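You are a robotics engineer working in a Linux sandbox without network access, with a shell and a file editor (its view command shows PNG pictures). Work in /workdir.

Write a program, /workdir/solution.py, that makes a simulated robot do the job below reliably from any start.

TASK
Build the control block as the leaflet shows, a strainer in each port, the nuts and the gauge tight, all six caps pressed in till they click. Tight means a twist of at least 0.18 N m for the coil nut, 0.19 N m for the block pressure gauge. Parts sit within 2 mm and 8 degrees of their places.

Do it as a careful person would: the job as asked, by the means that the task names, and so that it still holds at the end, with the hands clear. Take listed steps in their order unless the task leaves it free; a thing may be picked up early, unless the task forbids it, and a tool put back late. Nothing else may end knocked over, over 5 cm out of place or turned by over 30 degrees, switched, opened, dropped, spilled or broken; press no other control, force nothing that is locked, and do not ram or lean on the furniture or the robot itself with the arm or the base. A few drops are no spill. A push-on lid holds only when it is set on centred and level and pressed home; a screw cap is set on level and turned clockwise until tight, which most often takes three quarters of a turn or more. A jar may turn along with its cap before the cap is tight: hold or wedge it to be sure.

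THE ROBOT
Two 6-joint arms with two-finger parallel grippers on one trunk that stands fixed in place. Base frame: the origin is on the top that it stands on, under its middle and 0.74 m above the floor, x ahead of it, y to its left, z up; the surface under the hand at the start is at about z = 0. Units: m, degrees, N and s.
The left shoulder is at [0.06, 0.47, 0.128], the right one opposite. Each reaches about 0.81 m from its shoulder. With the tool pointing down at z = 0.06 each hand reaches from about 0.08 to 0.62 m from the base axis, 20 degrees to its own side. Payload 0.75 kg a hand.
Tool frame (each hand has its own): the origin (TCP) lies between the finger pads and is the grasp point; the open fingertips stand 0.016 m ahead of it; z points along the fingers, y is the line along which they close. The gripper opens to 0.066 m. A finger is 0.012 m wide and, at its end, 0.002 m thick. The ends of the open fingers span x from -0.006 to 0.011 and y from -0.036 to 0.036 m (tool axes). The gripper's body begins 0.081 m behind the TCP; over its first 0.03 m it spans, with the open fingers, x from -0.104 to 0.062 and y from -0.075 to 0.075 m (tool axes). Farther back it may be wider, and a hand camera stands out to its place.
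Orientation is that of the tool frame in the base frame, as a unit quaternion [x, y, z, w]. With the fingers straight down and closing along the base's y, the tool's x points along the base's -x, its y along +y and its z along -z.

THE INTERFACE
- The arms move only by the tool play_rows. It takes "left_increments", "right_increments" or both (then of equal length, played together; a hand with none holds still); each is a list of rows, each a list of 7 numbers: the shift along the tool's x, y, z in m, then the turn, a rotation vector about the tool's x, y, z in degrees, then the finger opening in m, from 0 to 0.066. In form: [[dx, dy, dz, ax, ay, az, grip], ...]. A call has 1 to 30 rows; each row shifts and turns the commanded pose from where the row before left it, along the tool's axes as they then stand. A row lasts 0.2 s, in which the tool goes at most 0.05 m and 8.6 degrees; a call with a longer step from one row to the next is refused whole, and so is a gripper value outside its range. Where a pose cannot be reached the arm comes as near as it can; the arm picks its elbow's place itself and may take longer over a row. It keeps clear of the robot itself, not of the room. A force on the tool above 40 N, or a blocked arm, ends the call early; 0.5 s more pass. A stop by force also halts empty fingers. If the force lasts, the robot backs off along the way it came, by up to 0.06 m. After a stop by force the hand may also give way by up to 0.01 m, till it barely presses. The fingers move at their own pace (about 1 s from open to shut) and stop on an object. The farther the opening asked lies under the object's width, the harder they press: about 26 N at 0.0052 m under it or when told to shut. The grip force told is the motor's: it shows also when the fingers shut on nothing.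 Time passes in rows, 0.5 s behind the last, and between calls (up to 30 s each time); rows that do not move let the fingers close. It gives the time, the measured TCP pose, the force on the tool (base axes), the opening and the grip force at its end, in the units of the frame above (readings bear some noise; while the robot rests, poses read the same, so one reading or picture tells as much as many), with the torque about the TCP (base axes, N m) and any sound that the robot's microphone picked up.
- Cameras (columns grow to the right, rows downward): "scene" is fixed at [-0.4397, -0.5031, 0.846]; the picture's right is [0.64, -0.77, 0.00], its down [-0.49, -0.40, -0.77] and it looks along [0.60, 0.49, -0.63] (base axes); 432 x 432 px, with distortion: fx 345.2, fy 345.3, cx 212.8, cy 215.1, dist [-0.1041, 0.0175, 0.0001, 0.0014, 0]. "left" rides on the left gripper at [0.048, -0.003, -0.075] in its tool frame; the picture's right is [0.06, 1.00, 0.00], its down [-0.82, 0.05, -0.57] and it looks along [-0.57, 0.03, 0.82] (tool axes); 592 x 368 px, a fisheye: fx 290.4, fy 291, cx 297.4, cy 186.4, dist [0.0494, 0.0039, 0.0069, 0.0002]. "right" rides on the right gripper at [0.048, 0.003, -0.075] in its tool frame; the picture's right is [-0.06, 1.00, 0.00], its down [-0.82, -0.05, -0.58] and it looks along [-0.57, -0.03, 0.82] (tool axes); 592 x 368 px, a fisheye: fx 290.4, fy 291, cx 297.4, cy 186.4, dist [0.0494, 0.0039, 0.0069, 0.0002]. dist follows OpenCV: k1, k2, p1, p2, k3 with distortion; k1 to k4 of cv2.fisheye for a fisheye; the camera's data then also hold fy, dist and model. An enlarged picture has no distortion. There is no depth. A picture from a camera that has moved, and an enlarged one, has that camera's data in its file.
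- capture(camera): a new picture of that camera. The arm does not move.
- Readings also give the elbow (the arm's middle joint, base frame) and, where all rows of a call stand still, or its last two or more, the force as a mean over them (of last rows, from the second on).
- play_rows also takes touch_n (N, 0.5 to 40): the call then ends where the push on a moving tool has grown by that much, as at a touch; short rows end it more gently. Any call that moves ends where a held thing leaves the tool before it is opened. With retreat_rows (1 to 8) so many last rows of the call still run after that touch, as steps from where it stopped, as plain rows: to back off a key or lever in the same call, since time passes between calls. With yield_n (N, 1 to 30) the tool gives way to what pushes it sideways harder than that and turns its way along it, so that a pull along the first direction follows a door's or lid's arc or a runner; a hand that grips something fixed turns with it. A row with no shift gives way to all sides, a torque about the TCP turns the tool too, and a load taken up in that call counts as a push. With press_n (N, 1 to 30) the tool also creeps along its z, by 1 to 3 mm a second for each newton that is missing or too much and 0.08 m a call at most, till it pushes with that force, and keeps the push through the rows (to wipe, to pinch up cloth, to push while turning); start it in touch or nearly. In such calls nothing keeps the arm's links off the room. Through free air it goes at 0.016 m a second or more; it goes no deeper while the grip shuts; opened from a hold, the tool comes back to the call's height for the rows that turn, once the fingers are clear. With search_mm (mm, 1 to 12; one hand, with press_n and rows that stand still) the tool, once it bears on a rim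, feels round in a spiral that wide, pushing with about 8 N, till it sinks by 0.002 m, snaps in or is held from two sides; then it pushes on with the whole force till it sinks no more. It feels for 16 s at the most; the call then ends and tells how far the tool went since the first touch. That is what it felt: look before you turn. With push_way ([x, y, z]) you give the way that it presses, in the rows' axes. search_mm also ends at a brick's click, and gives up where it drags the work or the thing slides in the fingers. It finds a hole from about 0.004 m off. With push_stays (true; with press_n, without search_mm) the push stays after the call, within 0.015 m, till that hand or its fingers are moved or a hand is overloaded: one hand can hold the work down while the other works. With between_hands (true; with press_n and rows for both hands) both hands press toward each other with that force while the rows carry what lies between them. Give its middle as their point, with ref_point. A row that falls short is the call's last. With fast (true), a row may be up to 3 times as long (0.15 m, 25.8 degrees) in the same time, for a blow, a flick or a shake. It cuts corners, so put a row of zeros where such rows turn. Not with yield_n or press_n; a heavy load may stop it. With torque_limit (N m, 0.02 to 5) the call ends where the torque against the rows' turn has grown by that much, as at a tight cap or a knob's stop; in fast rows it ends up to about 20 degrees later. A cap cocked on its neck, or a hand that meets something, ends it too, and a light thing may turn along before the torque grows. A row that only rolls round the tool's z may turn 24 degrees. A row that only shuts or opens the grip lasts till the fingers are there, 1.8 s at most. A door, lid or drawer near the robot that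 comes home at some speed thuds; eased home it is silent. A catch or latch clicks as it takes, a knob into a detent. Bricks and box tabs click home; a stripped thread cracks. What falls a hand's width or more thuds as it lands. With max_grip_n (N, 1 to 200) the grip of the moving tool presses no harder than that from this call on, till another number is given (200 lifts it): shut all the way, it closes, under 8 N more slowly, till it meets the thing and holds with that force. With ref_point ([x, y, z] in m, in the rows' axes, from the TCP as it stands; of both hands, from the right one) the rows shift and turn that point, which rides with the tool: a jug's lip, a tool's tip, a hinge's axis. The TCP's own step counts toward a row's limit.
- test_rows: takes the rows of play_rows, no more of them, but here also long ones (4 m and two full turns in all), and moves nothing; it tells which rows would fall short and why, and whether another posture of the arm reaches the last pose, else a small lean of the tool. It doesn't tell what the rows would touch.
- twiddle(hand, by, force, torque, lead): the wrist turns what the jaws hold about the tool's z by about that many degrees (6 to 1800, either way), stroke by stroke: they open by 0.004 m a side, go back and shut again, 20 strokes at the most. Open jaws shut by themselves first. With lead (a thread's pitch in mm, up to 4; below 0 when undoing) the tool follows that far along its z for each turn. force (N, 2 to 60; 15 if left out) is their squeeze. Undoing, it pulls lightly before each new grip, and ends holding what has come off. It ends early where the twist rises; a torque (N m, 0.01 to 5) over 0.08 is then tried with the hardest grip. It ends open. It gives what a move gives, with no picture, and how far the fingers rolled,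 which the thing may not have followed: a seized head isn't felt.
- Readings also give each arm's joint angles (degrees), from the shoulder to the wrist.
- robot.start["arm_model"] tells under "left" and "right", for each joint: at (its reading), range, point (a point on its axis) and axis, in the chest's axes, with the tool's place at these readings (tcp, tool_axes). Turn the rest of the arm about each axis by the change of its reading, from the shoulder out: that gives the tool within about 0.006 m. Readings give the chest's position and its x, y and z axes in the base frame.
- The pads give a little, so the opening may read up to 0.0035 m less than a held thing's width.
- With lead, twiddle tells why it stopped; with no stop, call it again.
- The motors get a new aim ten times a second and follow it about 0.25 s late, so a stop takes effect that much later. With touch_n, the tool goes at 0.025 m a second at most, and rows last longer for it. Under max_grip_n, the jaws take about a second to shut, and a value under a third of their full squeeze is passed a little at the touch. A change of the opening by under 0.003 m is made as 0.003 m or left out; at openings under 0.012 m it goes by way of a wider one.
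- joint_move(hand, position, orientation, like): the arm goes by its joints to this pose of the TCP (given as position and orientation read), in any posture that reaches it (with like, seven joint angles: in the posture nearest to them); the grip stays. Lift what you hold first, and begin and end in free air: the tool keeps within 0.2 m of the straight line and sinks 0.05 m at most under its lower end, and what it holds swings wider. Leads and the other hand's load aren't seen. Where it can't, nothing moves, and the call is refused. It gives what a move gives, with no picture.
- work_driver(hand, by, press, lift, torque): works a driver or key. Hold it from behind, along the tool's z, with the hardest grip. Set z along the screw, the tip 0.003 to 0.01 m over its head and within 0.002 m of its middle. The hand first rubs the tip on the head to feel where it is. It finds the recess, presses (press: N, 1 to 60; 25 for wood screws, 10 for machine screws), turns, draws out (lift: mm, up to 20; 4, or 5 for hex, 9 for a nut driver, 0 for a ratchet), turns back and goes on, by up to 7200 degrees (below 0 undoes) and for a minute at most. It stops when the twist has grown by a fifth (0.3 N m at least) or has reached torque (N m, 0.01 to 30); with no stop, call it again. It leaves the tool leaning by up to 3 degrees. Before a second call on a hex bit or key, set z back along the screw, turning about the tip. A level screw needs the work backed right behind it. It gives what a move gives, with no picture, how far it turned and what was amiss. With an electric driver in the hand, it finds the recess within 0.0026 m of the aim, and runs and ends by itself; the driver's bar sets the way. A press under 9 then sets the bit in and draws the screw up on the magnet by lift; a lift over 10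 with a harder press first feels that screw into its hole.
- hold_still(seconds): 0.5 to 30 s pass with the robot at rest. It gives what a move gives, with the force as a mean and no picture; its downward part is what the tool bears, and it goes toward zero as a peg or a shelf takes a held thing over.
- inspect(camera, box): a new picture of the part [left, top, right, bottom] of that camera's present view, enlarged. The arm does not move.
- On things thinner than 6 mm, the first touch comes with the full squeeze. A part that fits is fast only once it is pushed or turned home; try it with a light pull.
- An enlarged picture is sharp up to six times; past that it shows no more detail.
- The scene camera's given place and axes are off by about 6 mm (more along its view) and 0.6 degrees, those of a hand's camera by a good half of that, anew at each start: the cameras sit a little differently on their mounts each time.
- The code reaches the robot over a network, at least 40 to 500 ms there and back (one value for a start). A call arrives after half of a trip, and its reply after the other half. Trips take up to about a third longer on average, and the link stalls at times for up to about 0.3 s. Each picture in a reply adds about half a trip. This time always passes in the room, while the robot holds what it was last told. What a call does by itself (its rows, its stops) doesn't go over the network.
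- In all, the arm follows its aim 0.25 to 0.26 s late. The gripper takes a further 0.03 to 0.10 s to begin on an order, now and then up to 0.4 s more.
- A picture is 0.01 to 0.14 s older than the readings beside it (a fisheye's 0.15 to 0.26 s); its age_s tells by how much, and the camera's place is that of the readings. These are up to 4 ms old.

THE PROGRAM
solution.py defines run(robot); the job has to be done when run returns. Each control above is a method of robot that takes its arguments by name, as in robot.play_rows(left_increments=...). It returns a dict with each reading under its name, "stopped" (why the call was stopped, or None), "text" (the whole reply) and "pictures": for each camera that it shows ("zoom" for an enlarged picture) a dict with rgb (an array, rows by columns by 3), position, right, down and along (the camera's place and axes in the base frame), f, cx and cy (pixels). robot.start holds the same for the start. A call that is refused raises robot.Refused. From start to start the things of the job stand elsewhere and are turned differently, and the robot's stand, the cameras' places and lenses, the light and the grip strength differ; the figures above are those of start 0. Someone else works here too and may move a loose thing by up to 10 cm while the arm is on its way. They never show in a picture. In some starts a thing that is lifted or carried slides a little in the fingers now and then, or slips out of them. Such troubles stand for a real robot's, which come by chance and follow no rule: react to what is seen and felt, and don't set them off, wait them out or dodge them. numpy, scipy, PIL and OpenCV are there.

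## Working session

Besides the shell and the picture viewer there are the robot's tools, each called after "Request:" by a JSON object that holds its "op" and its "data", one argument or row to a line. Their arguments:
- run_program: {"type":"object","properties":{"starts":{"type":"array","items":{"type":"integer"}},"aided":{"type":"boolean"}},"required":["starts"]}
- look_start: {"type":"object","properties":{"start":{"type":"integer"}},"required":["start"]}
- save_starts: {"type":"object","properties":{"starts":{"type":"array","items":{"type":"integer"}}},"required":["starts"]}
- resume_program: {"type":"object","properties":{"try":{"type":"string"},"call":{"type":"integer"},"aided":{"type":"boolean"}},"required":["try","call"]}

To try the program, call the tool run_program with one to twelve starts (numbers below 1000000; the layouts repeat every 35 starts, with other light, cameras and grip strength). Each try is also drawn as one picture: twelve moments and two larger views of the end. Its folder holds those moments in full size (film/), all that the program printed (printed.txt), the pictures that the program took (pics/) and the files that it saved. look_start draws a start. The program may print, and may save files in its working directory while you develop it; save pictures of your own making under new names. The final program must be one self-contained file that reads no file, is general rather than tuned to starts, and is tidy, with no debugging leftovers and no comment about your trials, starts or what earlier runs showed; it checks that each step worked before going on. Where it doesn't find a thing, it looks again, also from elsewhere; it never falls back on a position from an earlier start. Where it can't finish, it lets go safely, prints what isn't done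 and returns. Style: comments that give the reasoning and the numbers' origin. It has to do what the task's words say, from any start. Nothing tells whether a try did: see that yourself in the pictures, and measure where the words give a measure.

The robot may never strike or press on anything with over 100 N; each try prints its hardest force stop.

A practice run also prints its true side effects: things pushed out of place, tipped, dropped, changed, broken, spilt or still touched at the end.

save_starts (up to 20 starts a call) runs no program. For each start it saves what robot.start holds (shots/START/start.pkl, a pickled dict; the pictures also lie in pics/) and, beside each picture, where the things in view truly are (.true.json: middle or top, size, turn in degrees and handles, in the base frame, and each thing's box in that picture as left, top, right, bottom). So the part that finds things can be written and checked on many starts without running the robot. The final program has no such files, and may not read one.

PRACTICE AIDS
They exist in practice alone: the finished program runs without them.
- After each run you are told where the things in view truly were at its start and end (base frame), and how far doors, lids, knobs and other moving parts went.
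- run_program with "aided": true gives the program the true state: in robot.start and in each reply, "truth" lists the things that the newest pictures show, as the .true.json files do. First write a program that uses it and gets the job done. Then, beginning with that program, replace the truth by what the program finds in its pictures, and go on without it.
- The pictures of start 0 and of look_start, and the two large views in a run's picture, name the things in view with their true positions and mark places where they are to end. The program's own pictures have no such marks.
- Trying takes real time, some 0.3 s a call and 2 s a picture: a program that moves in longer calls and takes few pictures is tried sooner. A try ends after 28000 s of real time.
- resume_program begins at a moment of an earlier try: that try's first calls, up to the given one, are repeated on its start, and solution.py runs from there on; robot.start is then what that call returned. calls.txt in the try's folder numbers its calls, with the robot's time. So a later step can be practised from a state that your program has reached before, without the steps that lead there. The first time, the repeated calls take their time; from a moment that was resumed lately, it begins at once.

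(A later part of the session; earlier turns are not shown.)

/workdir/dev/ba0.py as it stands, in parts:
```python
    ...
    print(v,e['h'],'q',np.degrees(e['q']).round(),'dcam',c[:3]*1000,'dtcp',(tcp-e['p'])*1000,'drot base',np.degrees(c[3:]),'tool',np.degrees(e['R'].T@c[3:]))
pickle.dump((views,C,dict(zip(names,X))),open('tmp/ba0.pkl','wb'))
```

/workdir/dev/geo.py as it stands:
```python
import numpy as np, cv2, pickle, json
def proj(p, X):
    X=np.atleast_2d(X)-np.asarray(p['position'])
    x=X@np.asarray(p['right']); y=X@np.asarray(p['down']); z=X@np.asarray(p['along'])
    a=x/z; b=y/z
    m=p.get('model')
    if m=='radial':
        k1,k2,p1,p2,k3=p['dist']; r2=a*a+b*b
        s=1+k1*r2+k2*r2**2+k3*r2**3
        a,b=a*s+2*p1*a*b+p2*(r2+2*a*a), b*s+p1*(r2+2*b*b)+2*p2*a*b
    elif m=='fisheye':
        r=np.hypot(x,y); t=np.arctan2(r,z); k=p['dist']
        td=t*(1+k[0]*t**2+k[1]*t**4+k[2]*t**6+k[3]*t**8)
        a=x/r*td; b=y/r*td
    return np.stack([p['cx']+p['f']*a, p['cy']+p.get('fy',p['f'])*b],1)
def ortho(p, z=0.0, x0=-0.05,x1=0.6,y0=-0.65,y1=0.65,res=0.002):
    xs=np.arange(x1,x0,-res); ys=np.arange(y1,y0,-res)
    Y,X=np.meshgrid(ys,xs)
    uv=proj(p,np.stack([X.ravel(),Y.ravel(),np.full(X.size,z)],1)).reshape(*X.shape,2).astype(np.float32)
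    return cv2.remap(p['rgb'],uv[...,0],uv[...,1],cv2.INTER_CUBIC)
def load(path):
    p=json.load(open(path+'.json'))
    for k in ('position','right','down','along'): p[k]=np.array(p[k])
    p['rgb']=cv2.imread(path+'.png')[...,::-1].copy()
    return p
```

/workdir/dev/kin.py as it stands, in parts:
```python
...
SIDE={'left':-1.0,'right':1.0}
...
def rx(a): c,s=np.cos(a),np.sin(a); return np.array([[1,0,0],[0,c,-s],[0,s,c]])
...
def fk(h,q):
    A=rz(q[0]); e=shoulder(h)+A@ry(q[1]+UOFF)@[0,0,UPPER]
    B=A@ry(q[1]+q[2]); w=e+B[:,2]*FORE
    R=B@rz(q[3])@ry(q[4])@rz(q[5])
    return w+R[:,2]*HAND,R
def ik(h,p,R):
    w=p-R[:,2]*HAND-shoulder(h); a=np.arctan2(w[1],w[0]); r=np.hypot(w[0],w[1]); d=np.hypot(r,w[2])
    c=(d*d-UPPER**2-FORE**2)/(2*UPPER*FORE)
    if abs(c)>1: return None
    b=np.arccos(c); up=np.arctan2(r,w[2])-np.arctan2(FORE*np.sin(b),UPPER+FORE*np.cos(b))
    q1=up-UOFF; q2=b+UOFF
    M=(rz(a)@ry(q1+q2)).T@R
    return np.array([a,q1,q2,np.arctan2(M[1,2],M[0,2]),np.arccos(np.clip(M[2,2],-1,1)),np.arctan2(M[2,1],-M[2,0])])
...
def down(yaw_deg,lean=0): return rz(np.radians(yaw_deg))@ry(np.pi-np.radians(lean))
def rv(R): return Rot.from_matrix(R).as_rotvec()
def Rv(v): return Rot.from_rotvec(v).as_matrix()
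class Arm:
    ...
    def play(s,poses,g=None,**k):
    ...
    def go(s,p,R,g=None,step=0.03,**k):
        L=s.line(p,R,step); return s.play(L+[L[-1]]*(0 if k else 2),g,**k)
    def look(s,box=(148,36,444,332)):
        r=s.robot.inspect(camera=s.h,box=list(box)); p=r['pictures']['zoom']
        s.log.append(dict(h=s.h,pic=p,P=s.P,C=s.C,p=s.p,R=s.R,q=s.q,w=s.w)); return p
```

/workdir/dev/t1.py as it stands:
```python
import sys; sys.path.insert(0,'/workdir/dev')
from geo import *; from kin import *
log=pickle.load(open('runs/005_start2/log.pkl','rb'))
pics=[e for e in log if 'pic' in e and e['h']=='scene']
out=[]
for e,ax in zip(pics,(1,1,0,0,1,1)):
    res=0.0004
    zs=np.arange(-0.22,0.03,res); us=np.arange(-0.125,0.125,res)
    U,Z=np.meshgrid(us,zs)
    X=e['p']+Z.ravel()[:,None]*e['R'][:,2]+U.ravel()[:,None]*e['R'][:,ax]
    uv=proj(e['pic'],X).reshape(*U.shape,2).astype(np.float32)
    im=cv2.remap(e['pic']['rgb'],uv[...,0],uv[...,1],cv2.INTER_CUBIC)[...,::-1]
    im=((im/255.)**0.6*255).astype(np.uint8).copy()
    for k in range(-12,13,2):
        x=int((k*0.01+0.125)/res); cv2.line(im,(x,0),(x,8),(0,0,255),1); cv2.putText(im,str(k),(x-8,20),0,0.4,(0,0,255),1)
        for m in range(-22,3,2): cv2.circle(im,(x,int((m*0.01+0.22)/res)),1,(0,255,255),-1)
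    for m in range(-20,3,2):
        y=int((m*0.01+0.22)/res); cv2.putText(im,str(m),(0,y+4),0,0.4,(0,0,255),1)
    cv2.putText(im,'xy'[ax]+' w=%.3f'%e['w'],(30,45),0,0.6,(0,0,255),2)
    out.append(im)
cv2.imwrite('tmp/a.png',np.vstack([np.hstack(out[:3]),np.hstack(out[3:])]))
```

```bash
cd /workdir
cat > solution.py <<'EOF'
import sys; sys.path.insert(0,'/workdir/dev')
from kin import *
from geo import proj
import pickle,time
def run(robot):
    log=[]; t0=time.time()
    A=Arm(robot,'right',log); L=Arm(robot,'left',log)
    sc=robot.start['pictures']['scene']
    def shot():
        c=proj(sc,A.p-A.R[:,2]*0.085)[0]; r=75
        p=robot.inspect(camera='scene',box=[int(c[0]-r),int(c[1]-r),int(c[0]+r),int(c[1]+r)])['pictures']['zoom']
        log.append(dict(h='scene',pic=p,p=A.p,R=A.R,w=A.w))
    def jm(q,g=None):
        q0=ik('right',A.P,A.C); n=int(np.abs(q-q0).max()/np.radians(4))+1
        A.play([fk('right',q0+(q-q0)*i/n) for i in range(1,n+1)]+[fk('right',q)]*6,g)
    for roll in (90,-90,0):
        jm(np.radians([60,-25,100,0,25,roll])); shot(); print(A.p, A.R.T@(A.p-sc['position']))
    for g in (0.066,0.04,0.02,0.0):
        jm(np.radians([50,-10,90,0,100,0]),g); A.look((96,0,496,368)); A.look((186,60,406,280))
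    L.go([0.3,0.3,0.3],down(-40))
    for g in (0.066,0.04,0.02,0.0):
        L.go(L.P,L.C,g); L.go(L.P,L.C);L.go(L.P,L.C); L.look((96,0,496,368)); L.look((186,60,406,280))
    pickle.dump(log,open('log.pkl','wb')); print('real',time.time()-t0)
EOF
```

```text
(no output)
```

Request:
{"op": "run_program", "data": {
  "starts": [2]
}}

```text
start 2: the program ran to its end; ended at 62 s after 40 calls; force stops 0; side effects: none; picture: runs/006_start2/film.png
truly, at the start (base frame, m): coil spacer middle [0.081, 0.049, 0.005], turned 117.0 degrees; valve coil middle [0.352, 0.28, 0.022], turned -152.0 degrees; port strainer middle [0.413, 0.119, 0.011], turned -99.0 degrees; coil spacer middle [0.216, 0.096, 0.005], turned 148.0 degrees; valve coil middle [0.252, 0.368, 0.022], turned 60.0 degrees; port strainer middle [0.138, 0.073, 0.011], turned 159.0 degrees; coil spacer middle [0.27, 0.535, 0.005], turned 59.0 degrees; valve coil middle [0.433, 0.523, 0.022], turned 19.0 degrees; port strainer middle [0.447, -0.064, 0.011], turned -7.0 degrees; coil nut middle [0.238, 0.189, 0.007], turned -116.0 degrees; terminal cap middle [0.422, 0.059, 0.01], turned -38.0 degrees; block port cap middle [0.401, -0.089, 0.012], turned -136.0 degrees; coil nut middle [0.264, 0.305, 0.007], turned 172.0 degrees; terminal cap middle [0.225, -0.119, 0.01], turned 1.0 degrees; block port cap middle [0.113, -0.241, 0.012], turned -104.0 degrees; coil nut middle [0.127, 0.279, 0.007], turned 157.0 degrees
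truly, at the end (base frame, m): coil spacer middle [0.081, 0.049, 0.005], turned 117.0 degrees; valve coil middle [0.352, 0.28, 0.022], turned -152.0 degrees; port strainer middle [0.413, 0.119, 0.011], turned -99.0 degrees; coil spacer middle [0.216, 0.096, 0.005], turned 148.0 degrees; valve coil middle [0.252, 0.368, 0.022], turned 60.0 degrees; port strainer middle [0.138, 0.073, 0.011], turned 159.0 degrees; coil spacer middle [0.27, 0.535, 0.005], turned 59.0 degrees; valve coil middle [0.433, 0.523, 0.022], turned 19.0 degrees; port strainer middle [0.447, -0.064, 0.011], turned -7.0 degrees; coil nut middle [0.238, 0.189, 0.007], turned -116.0 degrees; terminal cap middle [0.422, 0.059, 0.01], turned -38.0 degrees; block port cap middle [0.401, -0.089, 0.012], turned -136.0 degrees; coil nut middle [0.264, 0.305, 0.007], turned 172.0 degrees; terminal cap middle [0.225, -0.119, 0.01], turned 1.0 degrees; block port cap middle [0.113, -0.241, 0.012], turned -104.0 degrees; coil nut middle [0.127, 0.279, 0.007], turned 157.0 degrees
[ 0.2695 -0.1076  0.463 ] [-0.20067733 -0.6852884   0.3721119 ]
[ 0.2663 -0.1079  0.4608] [0.20963167 0.68638879 0.36685001]
[ 0.2663 -0.1082  0.461 ] [ 0.68887751 -0.20006144  0.36704813]
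real 51.604369163513184
```

```bash
cd /workdir; sed -i 's/005_start2/006_start2/; s/(1,1,0,0,1,1)/(0,0,1)/; s/np.vstack(\[np.hstack(out\[:3\]),np.hstack(out\[3:\])\])/np.hstack(out)/; s/-0.22,0.03/-0.22,0.05/' dev/t1.py; python3 dev/t1.py
```

```text
(no output)
```

View /workdir/tmp/a.png

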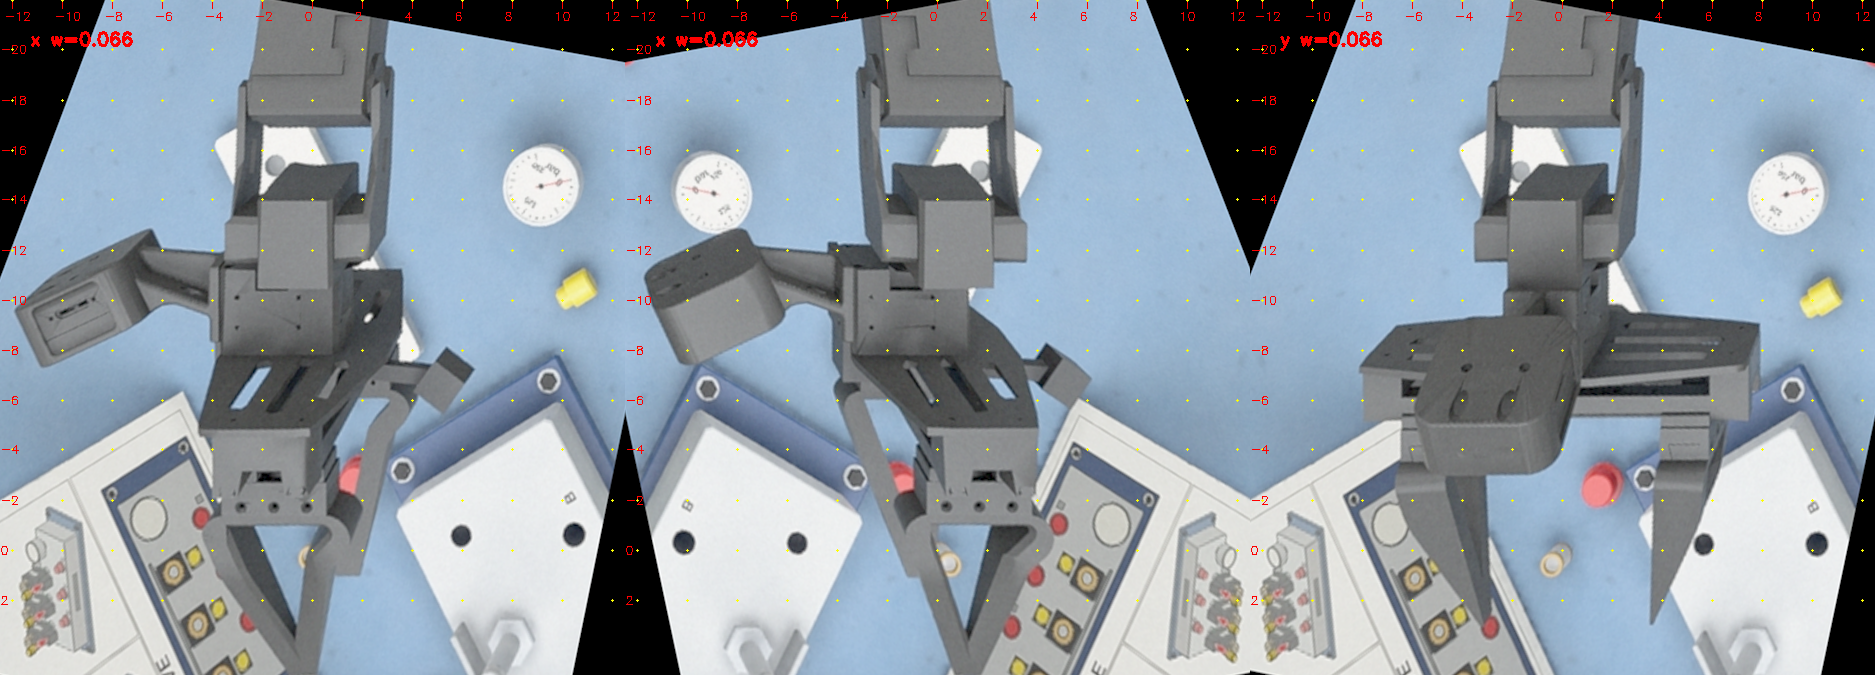

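```bash
cd /workdir; cat > dev/t1.py <<'EOF'
import sys; sys.path.insert(0,'/workdir/dev')
from geo import *; from kin import *
np.set_printoptions(precision=4,suppress=True,linewidth=200)
log=pickle.load(open('runs/006_start2/log.pkl','rb'))
pics=[e for e in log if 'pic' in e and e['h']!='scene']
out=[]
for i in (1,5,7,9,13,15):
    e=pics[i]; p=e['pic']
    im=((p['rgb'][...,::-1]/255.)**0.55*255).astype(np.uint8).copy()
    for s in (-1,1):
        for x,z in ((-0.006,0.016),(0.006,0.016),(0.011,0.016),(0,0)):
            u=proj(p,e['p']+e['R']@[x,s*e['w']/2,z])[0]; cv2.circle(im,(int(u[0]),int(u[1])),2,(0,0,255),-1)
    out.append(im)
    if i in (1,9): print(e['h'],e['R'].T@(p['position']-e['p']),e['R'].T@p['right'],e['R'].T@p['down'],e['R'].T@p['along'],p['f'],p['cx'],p['cy'])
cv2.imwrite('tmp/a.png',np.vstack([np.hstack(out[:3]),np.hstack(out[3:])]))
EOF
python3 dev/t1.py
```

```text
right [ 0.048   0.0034 -0.074 ] [-0.0591  0.9983  0.    ] [-0.815  -0.0482 -0.5776] [-0.5765 -0.0341  0.8164] 707.1 299.9 343.2
left [ 0.049  -0.0031 -0.0747] [ 0.0603  0.9982 -0.0011] [-0.817   0.0486 -0.5745] [-0.5734  0.0355  0.8185] 707.1 299.9 343.2
```

View /workdir/tmp/a.png

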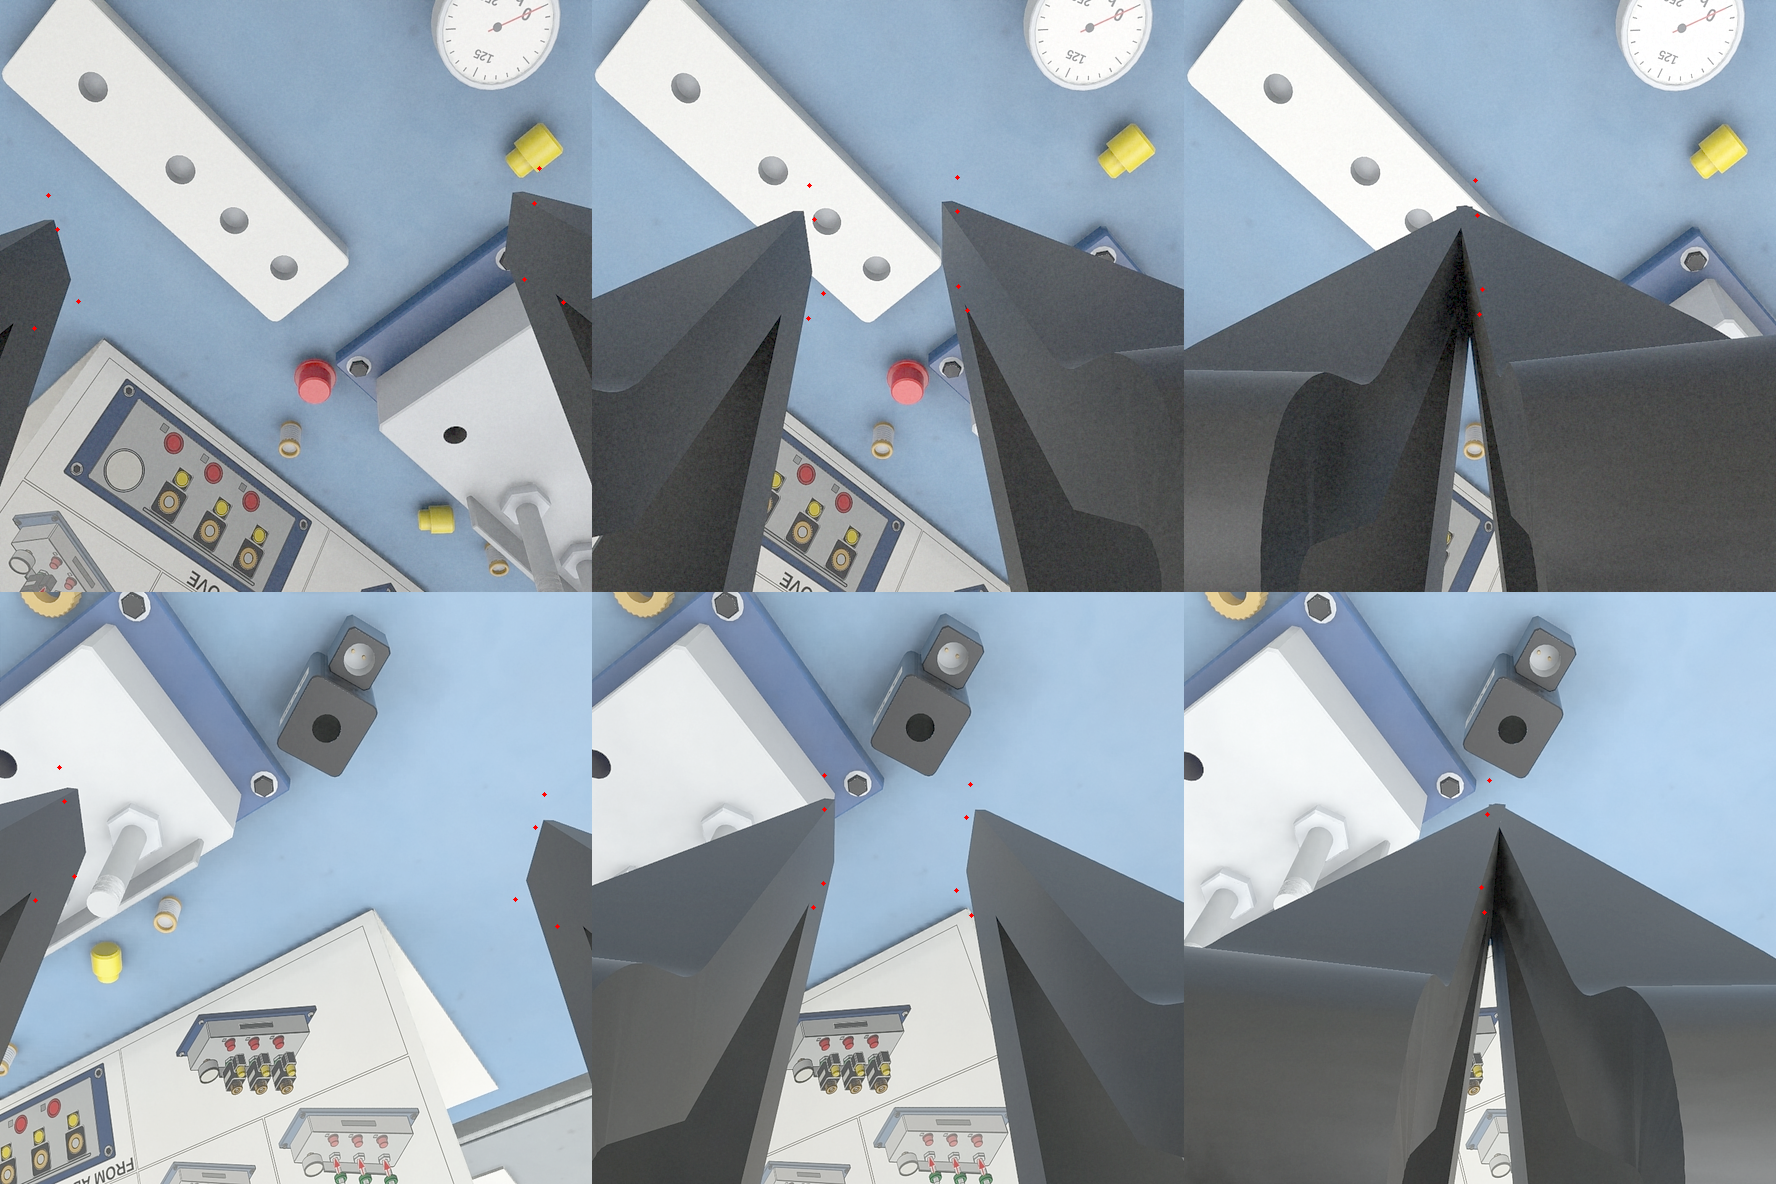

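```bash
cd /workdir
cat > dev/vis0.py <<'EOF'
import numpy as np, cv2
from scipy.ndimage import gaussian_filter1d
from kin import *
class View:
    def __init__(s,pic):
        s.rgb=pic['rgb']; s.f=pic['f']; s.c=np.array([pic['cx'],pic['cy']])
        A=np.stack([pic['right'],pic['down'],pic['along']],1); u,_,vt=np.linalg.svd(A); s.R=u@vt; s.p=np.array(pic['position'])
        im=cv2.GaussianBlur(s.rgb.astype(np.float32),(0,0),0.6); r,g,b=im[...,0],im[...,1],im[...,2]
        lum=(r+g+b)/3
        s.ch=np.stack([lum,(r-b)],-1)
    def px(s,Y): return Y[...,:2]/Y[...,2:]*s.f+s.c
def circle(c,r,n,u=(1,0,0),v=(0,1,0)):
    a=(np.arange(n)+.5)*2*np.pi/n; o=np.cos(a)[:,None]*u+np.sin(a)[:,None]*v
    return np.asarray(c)+r*o,-np.sin(a)[:,None]*u+np.cos(a)[:,None]*v,o
def seg(a,b,out,n):
    a=np.array(a,float); b=np.array(b,float); t=(np.arange(n)+.5)/n
    return a+t[:,None]*(b-a),np.tile((b-a)/np.linalg.norm(b-a),(n,1)),np.tile(np.array(out,float),(n,1))
def hit_box(o,X,lo,hi):
    d=X-o; d=np.where(np.abs(d)<1e-9,1e-9,d); t0=(np.array(lo)-o)/d; t1=(np.array(hi)-o)/d
    return np.maximum(np.minimum(t0,t1).max(1),0)<np.minimum(np.maximum(t0,t1).min(1),1)
def hit_cyl(o,X,c,r,z0,z1):
    d=X-o; dz=np.where(np.abs(d[:,2])<1e-9,1e-9,d[:,2]); ta=(z0-o[2])/dz; tb=(z1-o[2])/dz
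    lo=np.maximum(np.minimum(ta,tb),0); hi=np.minimum(np.maximum(ta,tb),1); e=o[:2]-np.array(c[:2])
    t=np.clip(-(d[:,:2]@e)/((d[:,:2]**2).sum(1)+1e-12),lo,hi)
    return (lo<hi)&(np.linalg.norm(e+t[:,None]*d[:,:2],axis=1)<r)
def edges(view,uv,n,ch,sign,R,K=3):
    s=np.arange(-R-3,R+3.01,0.5,dtype=np.float32); t=np.stack([-n[:,1],n[:,0]],1); prof=0
    for k in (-1.5,0,1.5):
        P=(uv[:,None]+s[None,:,None]*n[:,None]+k*t[:,None]).astype(np.float32)
        prof=prof+cv2.remap(view.ch,P[...,0],P[...,1],cv2.INTER_LINEAR,borderMode=cv2.BORDER_REPLICATE)/3
    prof=np.take_along_axis(prof,ch[:,None,None],2)[...,0]
    g=-gaussian_filter1d(prof,1.4,axis=1,order=1)*2
    g=np.where(sign[:,None]==0,np.abs(g),g*sign[:,None])
    a,b,c=g[:,5:-7],g[:,6:-6],g[:,7:-5]
    pk=np.where((b>a)&(b>=c)&(b>2.0),b,0); idx=np.argsort(-pk,1)[:,:K]
    T=lambda m:np.take_along_axis(m,idx,1)
    off=s[6:-6][idx]+0.25*(T(a)-T(c))/np.minimum(T(a)-2*T(b)+T(c),-1e-6)*(T(pk)>0)
    return off,T(pk)
def normals(view,Y,Ty,Oy):
    uv=view.px(Y); t=view.px(Y+1e-4*Ty)-uv; t/=np.linalg.norm(t,axis=1)[:,None]+1e-12
    n=np.stack([t[:,1],-t[:,0]],1); n*=np.sign(((view.px(Y+1e-4*Oy)-uv)*n).sum(1))[:,None]
    return uv,n
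EOF
cat > dev/ba1.py <<'EOF'
import sys; sys.path.insert(0,'/workdir/dev')
from vis0 import *; import pickle
from scipy.optimize import least_squares
np.set_printoptions(precision=2,suppress=True,linewidth=200)
G0=dict(top=59,x0=-53,x1=53,y0=-135,y1=135,ch=1.5,px=-36.5,py=-2.5,pr=7.3,gx=24,gy=-102,gr=6.7,sx=23.5,sy=30,sr=6.5,st=131,str=6.0,
  a0=-64,a1=64,b0=-159,b1=159,pt=12,wx=54,wy=149,wr=8,wz=13,rx=47,ry0=-58,ry1=125,rt=81,rw=3,ly0=-45,ly1=45,lz0=30,lz1=45)
def model(g,o):
    g={k:v/1000 for k,v in g.items()}; E=[]
    def add(e,ch,sg,tag): E.append((*e,np.full(len(e[0]),ch),np.full(len(e[0]),sg),np.full(len(e[0]),tag,dtype=object)))
    T=g['top']; c=g['ch']
    for k in (-1,0,1):
        add(circle((g['px'],g['py']+.065*k,T),g['pr'],24),0,-1,'port')
        s=np.array([g['sx'],g['sy']+.065*k,0]); add(circle(s+[0,0,g['st']],g['str'],16),0,1,'stemtop')
        d=(o-s)[:2]; D=np.linalg.norm(d); a=np.arctan2(d[1],d[0]); b=np.arccos(min(1,g['sr']/D))
        for sg in (-1,1):
            n=np.array([np.cos(a+sg*b),np.sin(a+sg*b),0]); add(seg(s+n*g['sr']+[0,0,T+.012],s+n*g['sr']+[0,0,g['st']-.02],n,10),0,0,'stem')
    add(circle((g['gx'],g['gy'],T),g['gr'],24),0,-1,'g')
    x0,x1,y0,y1=g['x0'],g['x1'],g['y0'],g['y1']
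    for ax,val,sg,(l0,l1),n in ((0,x0,-1,(y0,y1),50),(0,x1,1,(y0,y1),50),(1,y0,-1,(x0,x1),20),(1,y1,1,(x0,x1),20)):
        def P(v,l,z): return (v,l,z) if ax==0 else (l,v,z)
        out=P(sg,0,0); k=((o[ax]-val)*sg)/(o[2]-T)
        if k<-1: add(seg(P(val-sg*c,l0+.006,T),P(val-sg*c,l1-.006,T),out,n),1,1,'topfar')
        elif k<0: add(seg(P(val,l0+.006,T-c),P(val,l1-.006,T-c),out,n),1,1,'topch')
        else: add(seg(P(val,l0+.006,g['pt']),P(val,l1-.006,g['pt']),out,n),1,1,'foot')
    x0,x1,y0,y1=g['a0'],g['a1'],g['b0'],g['b1']
    for ax,val,sg,(l0,l1),n in ((0,x0,-1,(y0,y1),50),(0,x1,1,(y0,y1),50),(1,y0,-1,(x0,x1),20),(1,y1,1,(x0,x1),20)):
        def P(v,l,z): return (v,l,z) if ax==0 else (l,v,z)
        z=g['pt'] if (o[ax]-val)*sg<0 else 0
        add(seg(P(val,l0+.004,z),P(val,l1-.004,z),P(sg,0,0),n),0,-1,'plate' if z else 'platefoot')
    for a in (-1,1):
        for b in (-1,1): add(circle(((x0+x1)/2+a*g['wx'],(y0+y1)/2+b*g['wy'],g['wz']),g['wr'],16),0,1,'washer')
    if o[0]<g['x0']-.01:
        x=g['x0']
        add(seg((x,g['ly0'],g['lz0']),(x,g['ly1'],g['lz0']),(0,0,-1),16),0,-1,'label'); add(seg((x,g['ly0'],g['lz1']),(x,g['ly1'],g['lz1']),(0,0,1),16),0,-1,'label')
        add(seg((x,g['ly0'],g['lz0']),(x,g['ly0'],g['lz1']),(0,-1,0),5),0,-1,'label'); add(seg((x,g['ly1'],g['lz0']),(x,g['ly1'],g['lz1']),(0,1,0),5),0,-1,'label')
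    if o[0]<g['rx']-.01:
        x=g['rx']; add(seg((x,g['ry0'],T),(x,g['ry1'],T),(-1,0,0),30),0,-1,'rail')
        add(seg((x+g['rw'],g['ry0'],g['rt']),(x+g['rw'],g['ry1'],g['rt']),(1,0,0),30),1,1,'railtop')
        add(seg((x,g['ry0'],T),(x,g['ry0'],g['rt']),(0,-1,0),6),0,0,'railend');add(seg((x,g['ry1'],T),(x,g['ry1'],g['rt']),(0,1,0),6),0,0,'railend')
    return [np.concatenate(z) for z in zip(*E)]
def visible(g,o,X):
    g={k:v/1000 for k,v in g.items()}; Xs=X+(o-X)/np.linalg.norm(o-X,axis=1)[:,None]*0.003
    h=hit_box(o,Xs,(g['x0']+.0016,g['y0']+.0016,0),(g['x1']-.0016,g['y1']-.0016,g['top']-.0002))|hit_box(o,Xs,(g['rx']+.0003,g['ry0']+.001,0),(g['rx']+g['rw'],g['ry1']-.001,g['rt']-.0003))
    for k in (-1,0,1):
        s=(g['sx'],g['sy']+.065*k); h|=hit_cyl(o,Xs,s,g['sr']-.0003,0,g['st']-.0003)|hit_cyl(o,Xs,s,.015,0,g['top']+.007)
    return ~h
if __name__=='__main__':
    log=pickle.load(open('runs/004_start2/log.pkl','rb')); pics=[e for e in log if 'pic' in e]
    views,C,_=pickle.load(open('tmp/ba0.pkl','rb')); org=np.array([.321,.069,0])
    use=[3,4,5,6,7,8,9,11,15,16,17,18,20]; V={}; pose={}
    for v in use:
        V[v]=View(pics[v]['pic']); src={5:4,11:6,20:17}.get(v,v); c=C[views.index(src)]
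        pose[v]=np.r_[V[v].p+c[:3]-org,rv(Rv(c[3:])@V[v].R)]
    fing={v:cv2.dilate(cv2.morphologyEx((V[v].ch[...,0]<62).astype(np.uint8),cv2.MORPH_OPEN,np.ones((45,45),np.uint8)),np.ones((25,25),np.uint8)) for v in use}
    g=dict(G0); keys=[k for k in g if k not in('x0','y0')]
    for it,(R,free) in enumerate([(12,0),(8,0),(10,1),(8,1),(5,1),(3,1),(2,1)]):
        obs={}
        for v in use:
            o=pose[v][:3]; Rc=Rv(pose[v][3:]); X,T,O,ch,sg,tag=model(g,o); Y=(X-o)@Rc
            uv,n=normals(V[v],Y,T@Rc,O@Rc); ok=visible(g,o,X)&(Y[:,2]>.02)&(uv>6).all(1)&(uv<585).all(1)
            iu=np.clip(uv,0,591).astype(int); ok&=(fing[v][iu[:,1],iu[:,0]]==0)|(uv[:,1]<220)
            uv[~ok]=0
            off,st=edges(V[v],uv,n,ch,sg,R); k=np.argmax(st*np.exp(-.5*(off/R)**2),1); a=np.arange(len(k)); ok&=st[a,k]>3
            obs[v]=(ok,uv+n*off[a,k][:,None],n,o.copy(),tag)
        def res(x,tags=False):
            gg=dict(g); r=[]; tg=[]
            if free: gg.update(zip(keys,x[6*len(use):]*1000))
            for i,v in enumerate(use):
                ok,m,n,o0,tag=obs[v]; X=model(gg,o0)[0][ok]; uv=V[v].px((X-x[6*i:6*i+3])@Rv(x[6*i+3:6*i+6])); r.append(((uv-m[ok])*n[ok]).sum(1)); tg.append(tag[ok])
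            if tags: return np.concatenate(r),np.concatenate(tg)
            if free: r.append((x[6*len(use):]*1000-[G0[k] for k in keys])/5)
            return np.concatenate(r)
        x0=np.concatenate([pose[v] for v in use]+([[g[k]/1000 for k in keys]] if free else []))
        o=least_squares(res,x0,loss='cauchy',f_scale=max(.4,R/6),x_scale=.01,max_nfev=12)
        for i,v in enumerate(use): pose[v]=o.x[6*i:6*i+6]
        if free: g.update(zip(keys,o.x[6*len(use):]*1000))
    r,tg=res(o.x,True)
    print({k:round(float(v),2) for k,v in g.items()})
    print(' '.join(f'{t}:{(tg==t).sum()},{np.median(r[tg==t]):.2f},{np.median(np.abs(r[tg==t])):.2f}' for t in sorted(set(tg))))
    pickle.dump((g,pose),open('tmp/ba1.pkl','wb')); out=[]
    for v in (3,5,6,11,15,17):
        o=pose[v][:3]; X=model(g,o)[0]; X=X[visible(g,o,X)]; Y=(X-o)@Rv(pose[v][3:]); im=V[v].rgb[:400,:,::-1].copy()
        for u in V[v].px(Y[Y[:,2]>.02]): cv2.circle(im,(int(u[0]*16),int(u[1]*16)),16,(0,0,255),-1,cv2.LINE_AA,4)
        out.append(im)
    cv2.imwrite('tmp/a.png',np.vstack([np.hstack(out[:3]),np.hstack(out[3:])]))
EOF
time python3 dev/ba1.py
```

```text
{'top': 56.21, 'x0': -53.0, 'x1': 57.2, 'y0': -135.0, 'y1': 135.25, 'ch': 1.08, 'px': -33.76, 'py': -2.29, 'pr': 7.17, 'gx': 27.13, 'gy': -101.83, 'gr': 6.44, 'sx': 27.36, 'sy': 30.25, 'sr': 6.51, 'st': 127.07, 'str': 6.44, 'a0': -62.76, 'a1': 66.92, 'b0': -159.65, 'b1': 159.83, 'pt': 11.92, 'wx': 54.01, 'wy': 149.02, 'wr': 7.47, 'wz': 12.03, 'rx': 48.18, 'ry0': -59.13, 'ry1': 124.68, 'rt': 75.54, 'rw': 6.84, 'ly0': -44.55, 'ly1': 46.1, 'lz0': 25.25, 'lz1': 38.17}
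foot:425,0.05,0.13 g:218,0.04,0.10 label:188,-0.01,0.29 plate:252,-0.06,0.18 platefoot:235,0.08,0.28 port:700,0.03,0.09 rail:171,0.00,0.12 railend:43,0.16,0.54 railtop:100,0.02,0.10 stem:502,0.01,0.12 stemtop:296,0.00,0.13 topch:286,0.01,0.07 topfar:60,-0.02,0.08 washer:195,-0.03,0.25
real	1m11.602s
user	1m18.332s
sys	0m0.264s
```

View /workdir/tmp/a.png

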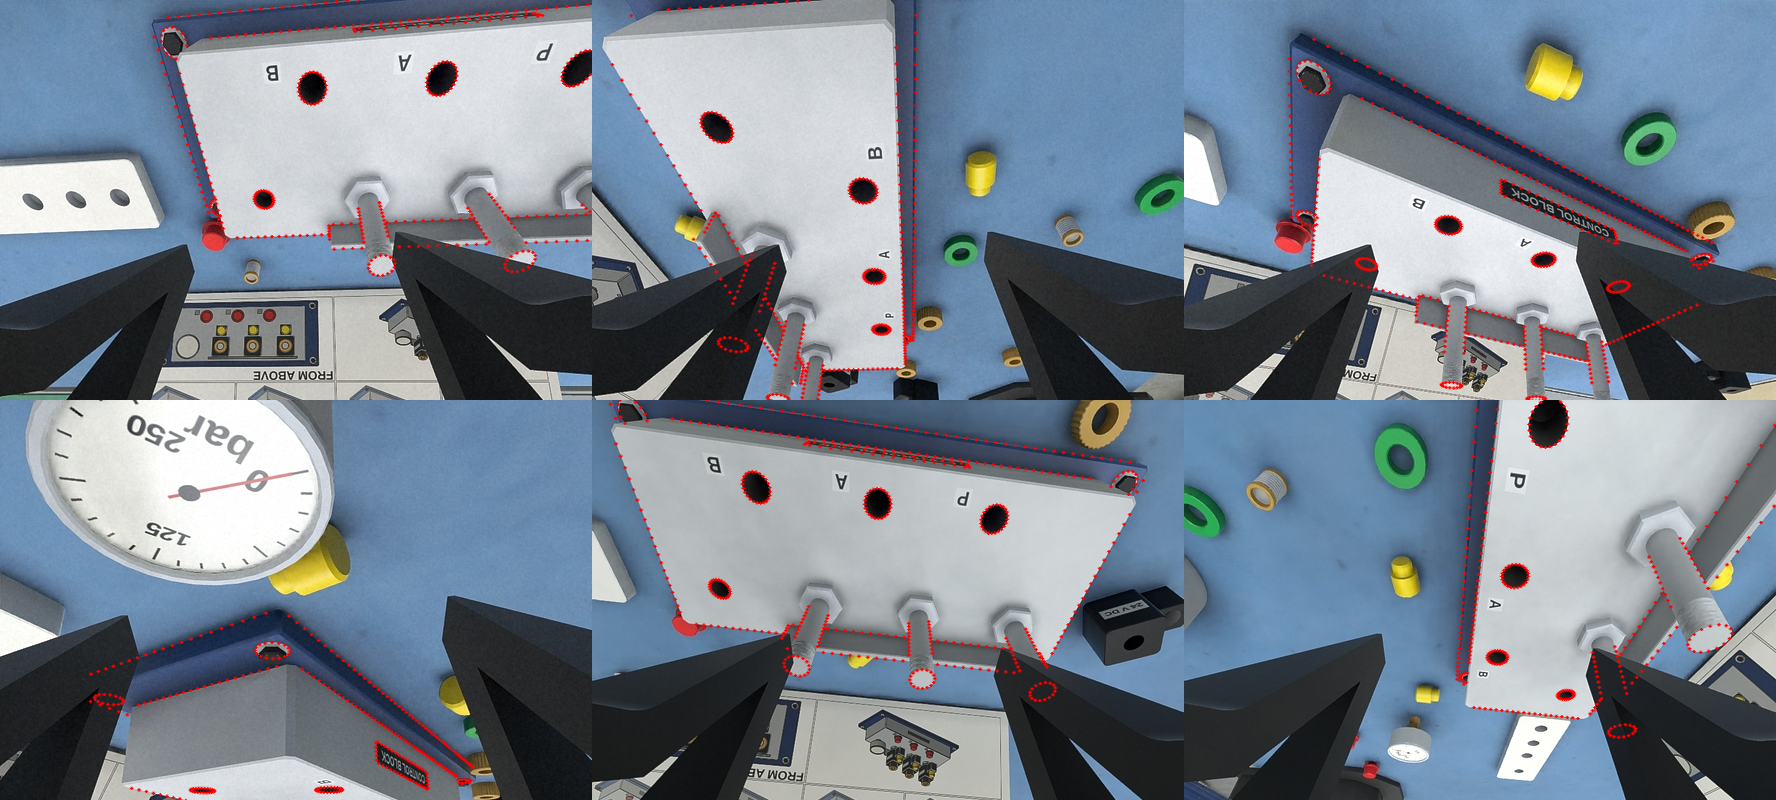

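```bash
cd /workdir
python3 - <<'EOF'
import json,collections
S=collections.defaultdict(set)
for i in range(20):
    for th in json.load(open(f'/workdir/shots/{i}/pics/000_scene.true.json'))['things']: S[th['name']].add((tuple(th['size']),th['tilt']))
print(dict(S))
EOF
cat > solution.py <<'EOF'
import sys; sys.path.insert(0,'/workdir/dev')
from kin import *
import pickle,time
def run(robot):
    log=[]; t0=time.time(); rng=np.random.default_rng(1); print('start',time.time()%10000)
    A=Arm(robot,'right',log); L=Arm(robot,'left',log)
    def jm(a,q,g=None,hold=2):
        q0=ik(a.h,a.P,a.C); n=int((np.abs(q-q0)/np.radians([4,4,4,6,6,7])).max())+1
        n=max(n,int(np.degrees(np.linalg.norm(rv(fk(a.h,q0)[1].T@fk(a.h,q)[1])))/6)+1)
        while True:
            Ps=[fk(a.h,q0+(q-q0)*i/n) for i in range(n+1)]
            if all(np.linalg.norm(x[0]-y[0])<.048 and np.degrees(np.linalg.norm(rv(x[1].T@y[1])))<8.4 for x,y in zip(Ps,Ps[1:])): break
            n+=1
        a.play(Ps[1:]+[Ps[-1]]*hold,g)
    park=lambda a: jm(a,ik(a.h,np.array([0.3,-0.47*SIDE[a.h],0.3]),down(0)))
    park(A); park(L)
    for a in (L,A):
        s=SIDE[a.h]; n=0
        while n<16:
            p=np.array([rng.uniform(.2,.36),-s*rng.uniform(-.03,.2)+.04,rng.uniform(.18,.23)])
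            yaw=np.degrees(np.arctan2(.05-p[1],.36-p[0]))+rng.uniform(-50,50) if n%3 else rng.uniform(-180,180)
            q=ik(a.h,p,down(yaw,rng.uniform(-10,15))@rx(np.radians(rng.uniform(-10,10))))
            if q is None or abs(q[5])>2.9 or q[4]>2.1 or q[2]<.4: continue
            jm(a,q); a.look((126,0,466,300)); n+=1
        p=np.array([.29,-s*.09+.04,.19]); R=down(s*55); q0=ik(a.h,p,R); jm(a,q0)
        for j in range(6):
            for sg in (1,-1):
                d=np.zeros(6); d[j]=np.radians(3*sg); jm(a,q0+d,hold=0); jm(a,q0); log[-1]['tag']=('back',j,sg)
                if a is L: a.look((126,0,466,300))
        if a is L:
            for mode in ('appr','dither'):
                for k in range(6):
                    jm(a,q0+np.radians(rng.uniform(-2,2,6)),hold=0)
                    if mode=='appr':
                        d=np.radians([2,-2,-2,2,2,2]); qs=[q0+d,q0+d,q0+d*.6,q0+d*.3,q0,q0,q0]
                    else:
                        d=np.radians([1,-1,1.3,1.5,1.5,1.5]); qs=[q0+d*(-1)**(i//2)*(1-(i//2)/8) for i in range(16)]+[q0,q0]
                    a.play([fk(a.h,q) for q in qs]); log[-1]['tag']=(mode,k)
                    if k==5:
                        for m in range(3): a.play([(a.P,a.C)]*8); log[-1]['tag']=('creep',m)
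        park(a)
    pickle.dump(log,open('log.pkl','wb')); print('real',time.time()-t0)
EOF
```

```text
{'coil spacer': {((0.028, 0.028, 0.009), 0)}, 'valve coil': {((0.036, 0.063, 0.044), 0)}, 'port strainer': {((0.014, 0.014, 0.022), 0)}, 'coil nut': {((0.027, 0.027, 0.014), 0)}, 'terminal cap': {((0.019, 0.019, 0.024), 90)}, 'block port cap': {((0.026, 0.026, 0.024), 0)}}
```

Request:
{"op": "run_program", "data": {
  "starts": [4,7,9]
}}

```text
start 4: the program ran to its end; ended at 335 s after 164 calls; force stops 0; side effects: none; picture: runs/007_start4/film.png
truly, at the start (base frame, m): coil spacer middle [0.223, 0.235, 0.005], turned 65.0 degrees; valve coil middle [0.153, 0.295, 0.022], turned 166.0 degrees; port strainer middle [0.107, -0.089, 0.011], turned -150.0 degrees; coil spacer middle [0.241, 0.136, 0.005], turned -127.0 degrees; valve coil middle [0.056, 0.207, 0.022], turned -23.0 degrees; port strainer middle [0.341, -0.197, 0.011], turned 102.0 degrees; coil spacer middle [0.316, 0.179, 0.005], turned -42.0 degrees; valve coil middle [0.438, 0.414, 0.022], turned 167.0 degrees; port strainer middle [0.113, -0.178, 0.011], turned -24.0 degrees; coil nut middle [0.184, 0.093, 0.007], turned 11.0 degrees; terminal cap middle [0.164, -0.328, 0.01], turned -128.0 degrees; block port cap middle [0.125, 0.009, 0.012], turned 48.0 degrees; coil nut middle [0.289, 0.245, 0.007], turned -163.0 degrees; terminal cap middle [0.21, -0.455, 0.01], turned -176.0 degrees; block port cap middle [0.194, -0.076, 0.012], turned 23.0 degrees; coil nut middle [0.413, 0.227, 0.007], turned -150.0 degrees
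truly, at the end (base frame, m): coil spacer middle [0.223, 0.235, 0.005], turned 65.0 degrees; valve coil middle [0.153, 0.295, 0.022], turned 166.0 degrees; port strainer middle [0.107, -0.089, 0.011], turned -150.0 degrees; coil spacer middle [0.241, 0.136, 0.005], turned -127.0 degrees; valve coil middle [0.056, 0.207, 0.022], turned -23.0 degrees; port strainer middle [0.341, -0.197, 0.011], turned 102.0 degrees; coil spacer middle [0.316, 0.179, 0.005], turned -42.0 degrees; valve coil middle [0.438, 0.414, 0.022], turned 167.0 degrees; port strainer middle [0.113, -0.178, 0.011], turned -24.0 degrees; coil nut middle [0.184, 0.093, 0.007], turned 11.0 degrees; terminal cap middle [0.164, -0.328, 0.01], turned -128.0 degrees; block port cap middle [0.125, 0.009, 0.012], turned 48.0 degrees; coil nut middle [0.289, 0.245, 0.007], turned -163.0 degrees; terminal cap middle [0.21, -0.455, 0.01], turned -176.0 degrees; block port cap middle [0.194, -0.076, 0.012], turned 23.0 degrees; coil nut middle [0.413, 0.227, 0.007], turned -150.0 degrees
start 7941.474816799164
real 258.12710309028625

start 7: the program ran to its end; ended at 320 s after 164 calls; force stops 0; side effects: none; picture: runs/007_start7/film.png
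truly, at the start (base frame, m): coil spacer middle [0.31, 0.233, 0.005], turned 155.0 degrees; valve coil middle [0.212, -0.076, 0.022], turned 171.0 degrees; port strainer middle [0.154, -0.129, 0.011], turned -60.0 degrees; coil spacer middle [0.582, 0.282, 0.005], turned -18.0 degrees; valve coil middle [0.402, 0.188, 0.022], turned 113.0 degrees; port strainer middle [0.453, 0.049, 0.011], turned -10.0 degrees; coil spacer middle [0.391, 0.291, 0.005], turned -176.0 degrees; valve coil middle [0.061, 0.288, 0.022], turned -160.0 degrees; port strainer middle [0.206, -0.352, 0.011], turned -152.0 degrees; coil nut middle [0.297, 0.47, 0.007], turned 169.0 degrees; terminal cap middle [0.195, -0.158, 0.01], turned 162.0 degrees; block port cap middle [0.405, -0.074, 0.012], turned -2.0 degrees; coil nut middle [0.479, 0.287, 0.007], turned -33.0 degrees; terminal cap middle [0.128, -0.068, 0.01], turned 0.0 degrees; block port cap middle [0.41, -0.164, 0.012], turned -69.0 degrees; coil nut middle [0.257, 0.182, 0.007], turned 145.0 degrees
truly, at the end (base frame, m): coil spacer middle [0.31, 0.233, 0.005], turned 155.0 degrees; valve coil middle [0.212, -0.076, 0.022], turned 171.0 degrees; port strainer middle [0.154, -0.129, 0.011], turned -60.0 degrees; coil spacer middle [0.582, 0.282, 0.005], turned -18.0 degrees; valve coil middle [0.402, 0.188, 0.022], turned 113.0 degrees; port strainer middle [0.453, 0.049, 0.011], turned -10.0 degrees; coil spacer middle [0.391, 0.291, 0.005], turned -176.0 degrees; valve coil middle [0.061, 0.288, 0.022], turned -160.0 degrees; port strainer middle [0.206, -0.352, 0.011], turned -152.0 degrees; coil nut middle [0.297, 0.47, 0.007], turned 169.0 degrees; terminal cap middle [0.195, -0.158, 0.01], turned 162.0 degrees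; block port cap middle [0.405, -0.074, 0.012], turned -2.0 degrees; coil nut middle [0.479, 0.287, 0.007], turned -33.0 degrees; terminal cap middle [0.128, -0.068, 0.01], turned 0.0 degrees; block port cap middle [0.41, -0.164, 0.012], turned -69.0 degrees; coil nut middle [0.257, 0.182, 0.007], turned 145.0 degrees
start 7940.942079544067
real 241.26620411872864

start 9: the program ran to its end; ended at 319 s after 164 calls; force stops 0; side effects: none; picture: runs/007_start9/film.png
truly, at the start (base frame, m): coil spacer middle [0.241, 0.223, 0.005], turned 162.0 degrees; valve coil middle [0.468, 0.3, 0.022], turned 2.0 degrees; port strainer middle [0.439, -0.008, 0.011], turned 6.0 degrees; coil spacer middle [0.168, 0.079, 0.005], turned -96.0 degrees; valve coil middle [0.298, 0.343, 0.022], turned -180.0 degrees; port strainer middle [0.433, -0.102, 0.011], turned 123.0 degrees; coil spacer middle [0.029, 0.146, 0.005], turned 25.0 degrees; valve coil middle [0.352, 0.25, 0.022], turned 134.0 degrees; port strainer middle [0.255, -0.247, 0.011], turned 179.0 degrees; coil nut middle [0.249, 0.424, 0.007], turned 93.0 degrees; terminal cap middle [0.489, -0.347, 0.01], turned 99.0 degrees; block port cap middle [0.154, 0.008, 0.012], turned -145.0 degrees; coil nut middle [0.126, 0.284, 0.007], turned -174.0 degrees; terminal cap middle [0.128, -0.264, 0.01], turned 114.0 degrees; block port cap middle [0.219, -0.361, 0.012], turned -117.0 degrees; coil nut middle [0.084, 0.111, 0.007], turned -117.0 degrees
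truly, at the end (base frame, m): coil spacer middle [0.241, 0.223, 0.005], turned 162.0 degrees; valve coil middle [0.468, 0.3, 0.022], turned 2.0 degrees; port strainer middle [0.439, -0.008, 0.011], turned 6.0 degrees; coil spacer middle [0.168, 0.079, 0.005], turned -96.0 degrees; valve coil middle [0.298, 0.343, 0.022], turned -180.0 degrees; port strainer middle [0.433, -0.102, 0.011], turned 123.0 degrees; coil spacer middle [0.029, 0.146, 0.005], turned 25.0 degrees; valve coil middle [0.352, 0.25, 0.022], turned 134.0 degrees; port strainer middle [0.255, -0.247, 0.011], turned 179.0 degrees; coil nut middle [0.249, 0.424, 0.007], turned 93.0 degrees; terminal cap middle [0.489, -0.347, 0.01], turned 99.0 degrees; block port cap middle [0.154, 0.008, 0.012], turned -145.0 degrees; coil nut middle [0.126, 0.284, 0.007], turned -174.0 degrees; terminal cap middle [0.128, -0.264, 0.01], turned 114.0 degrees; block port cap middle [0.219, -0.361, 0.012], turned -117.0 degrees; coil nut middle [0.084, 0.111, 0.007], turned -117.0 degrees
start 7939.335148334503
real 246.89941906929016
```

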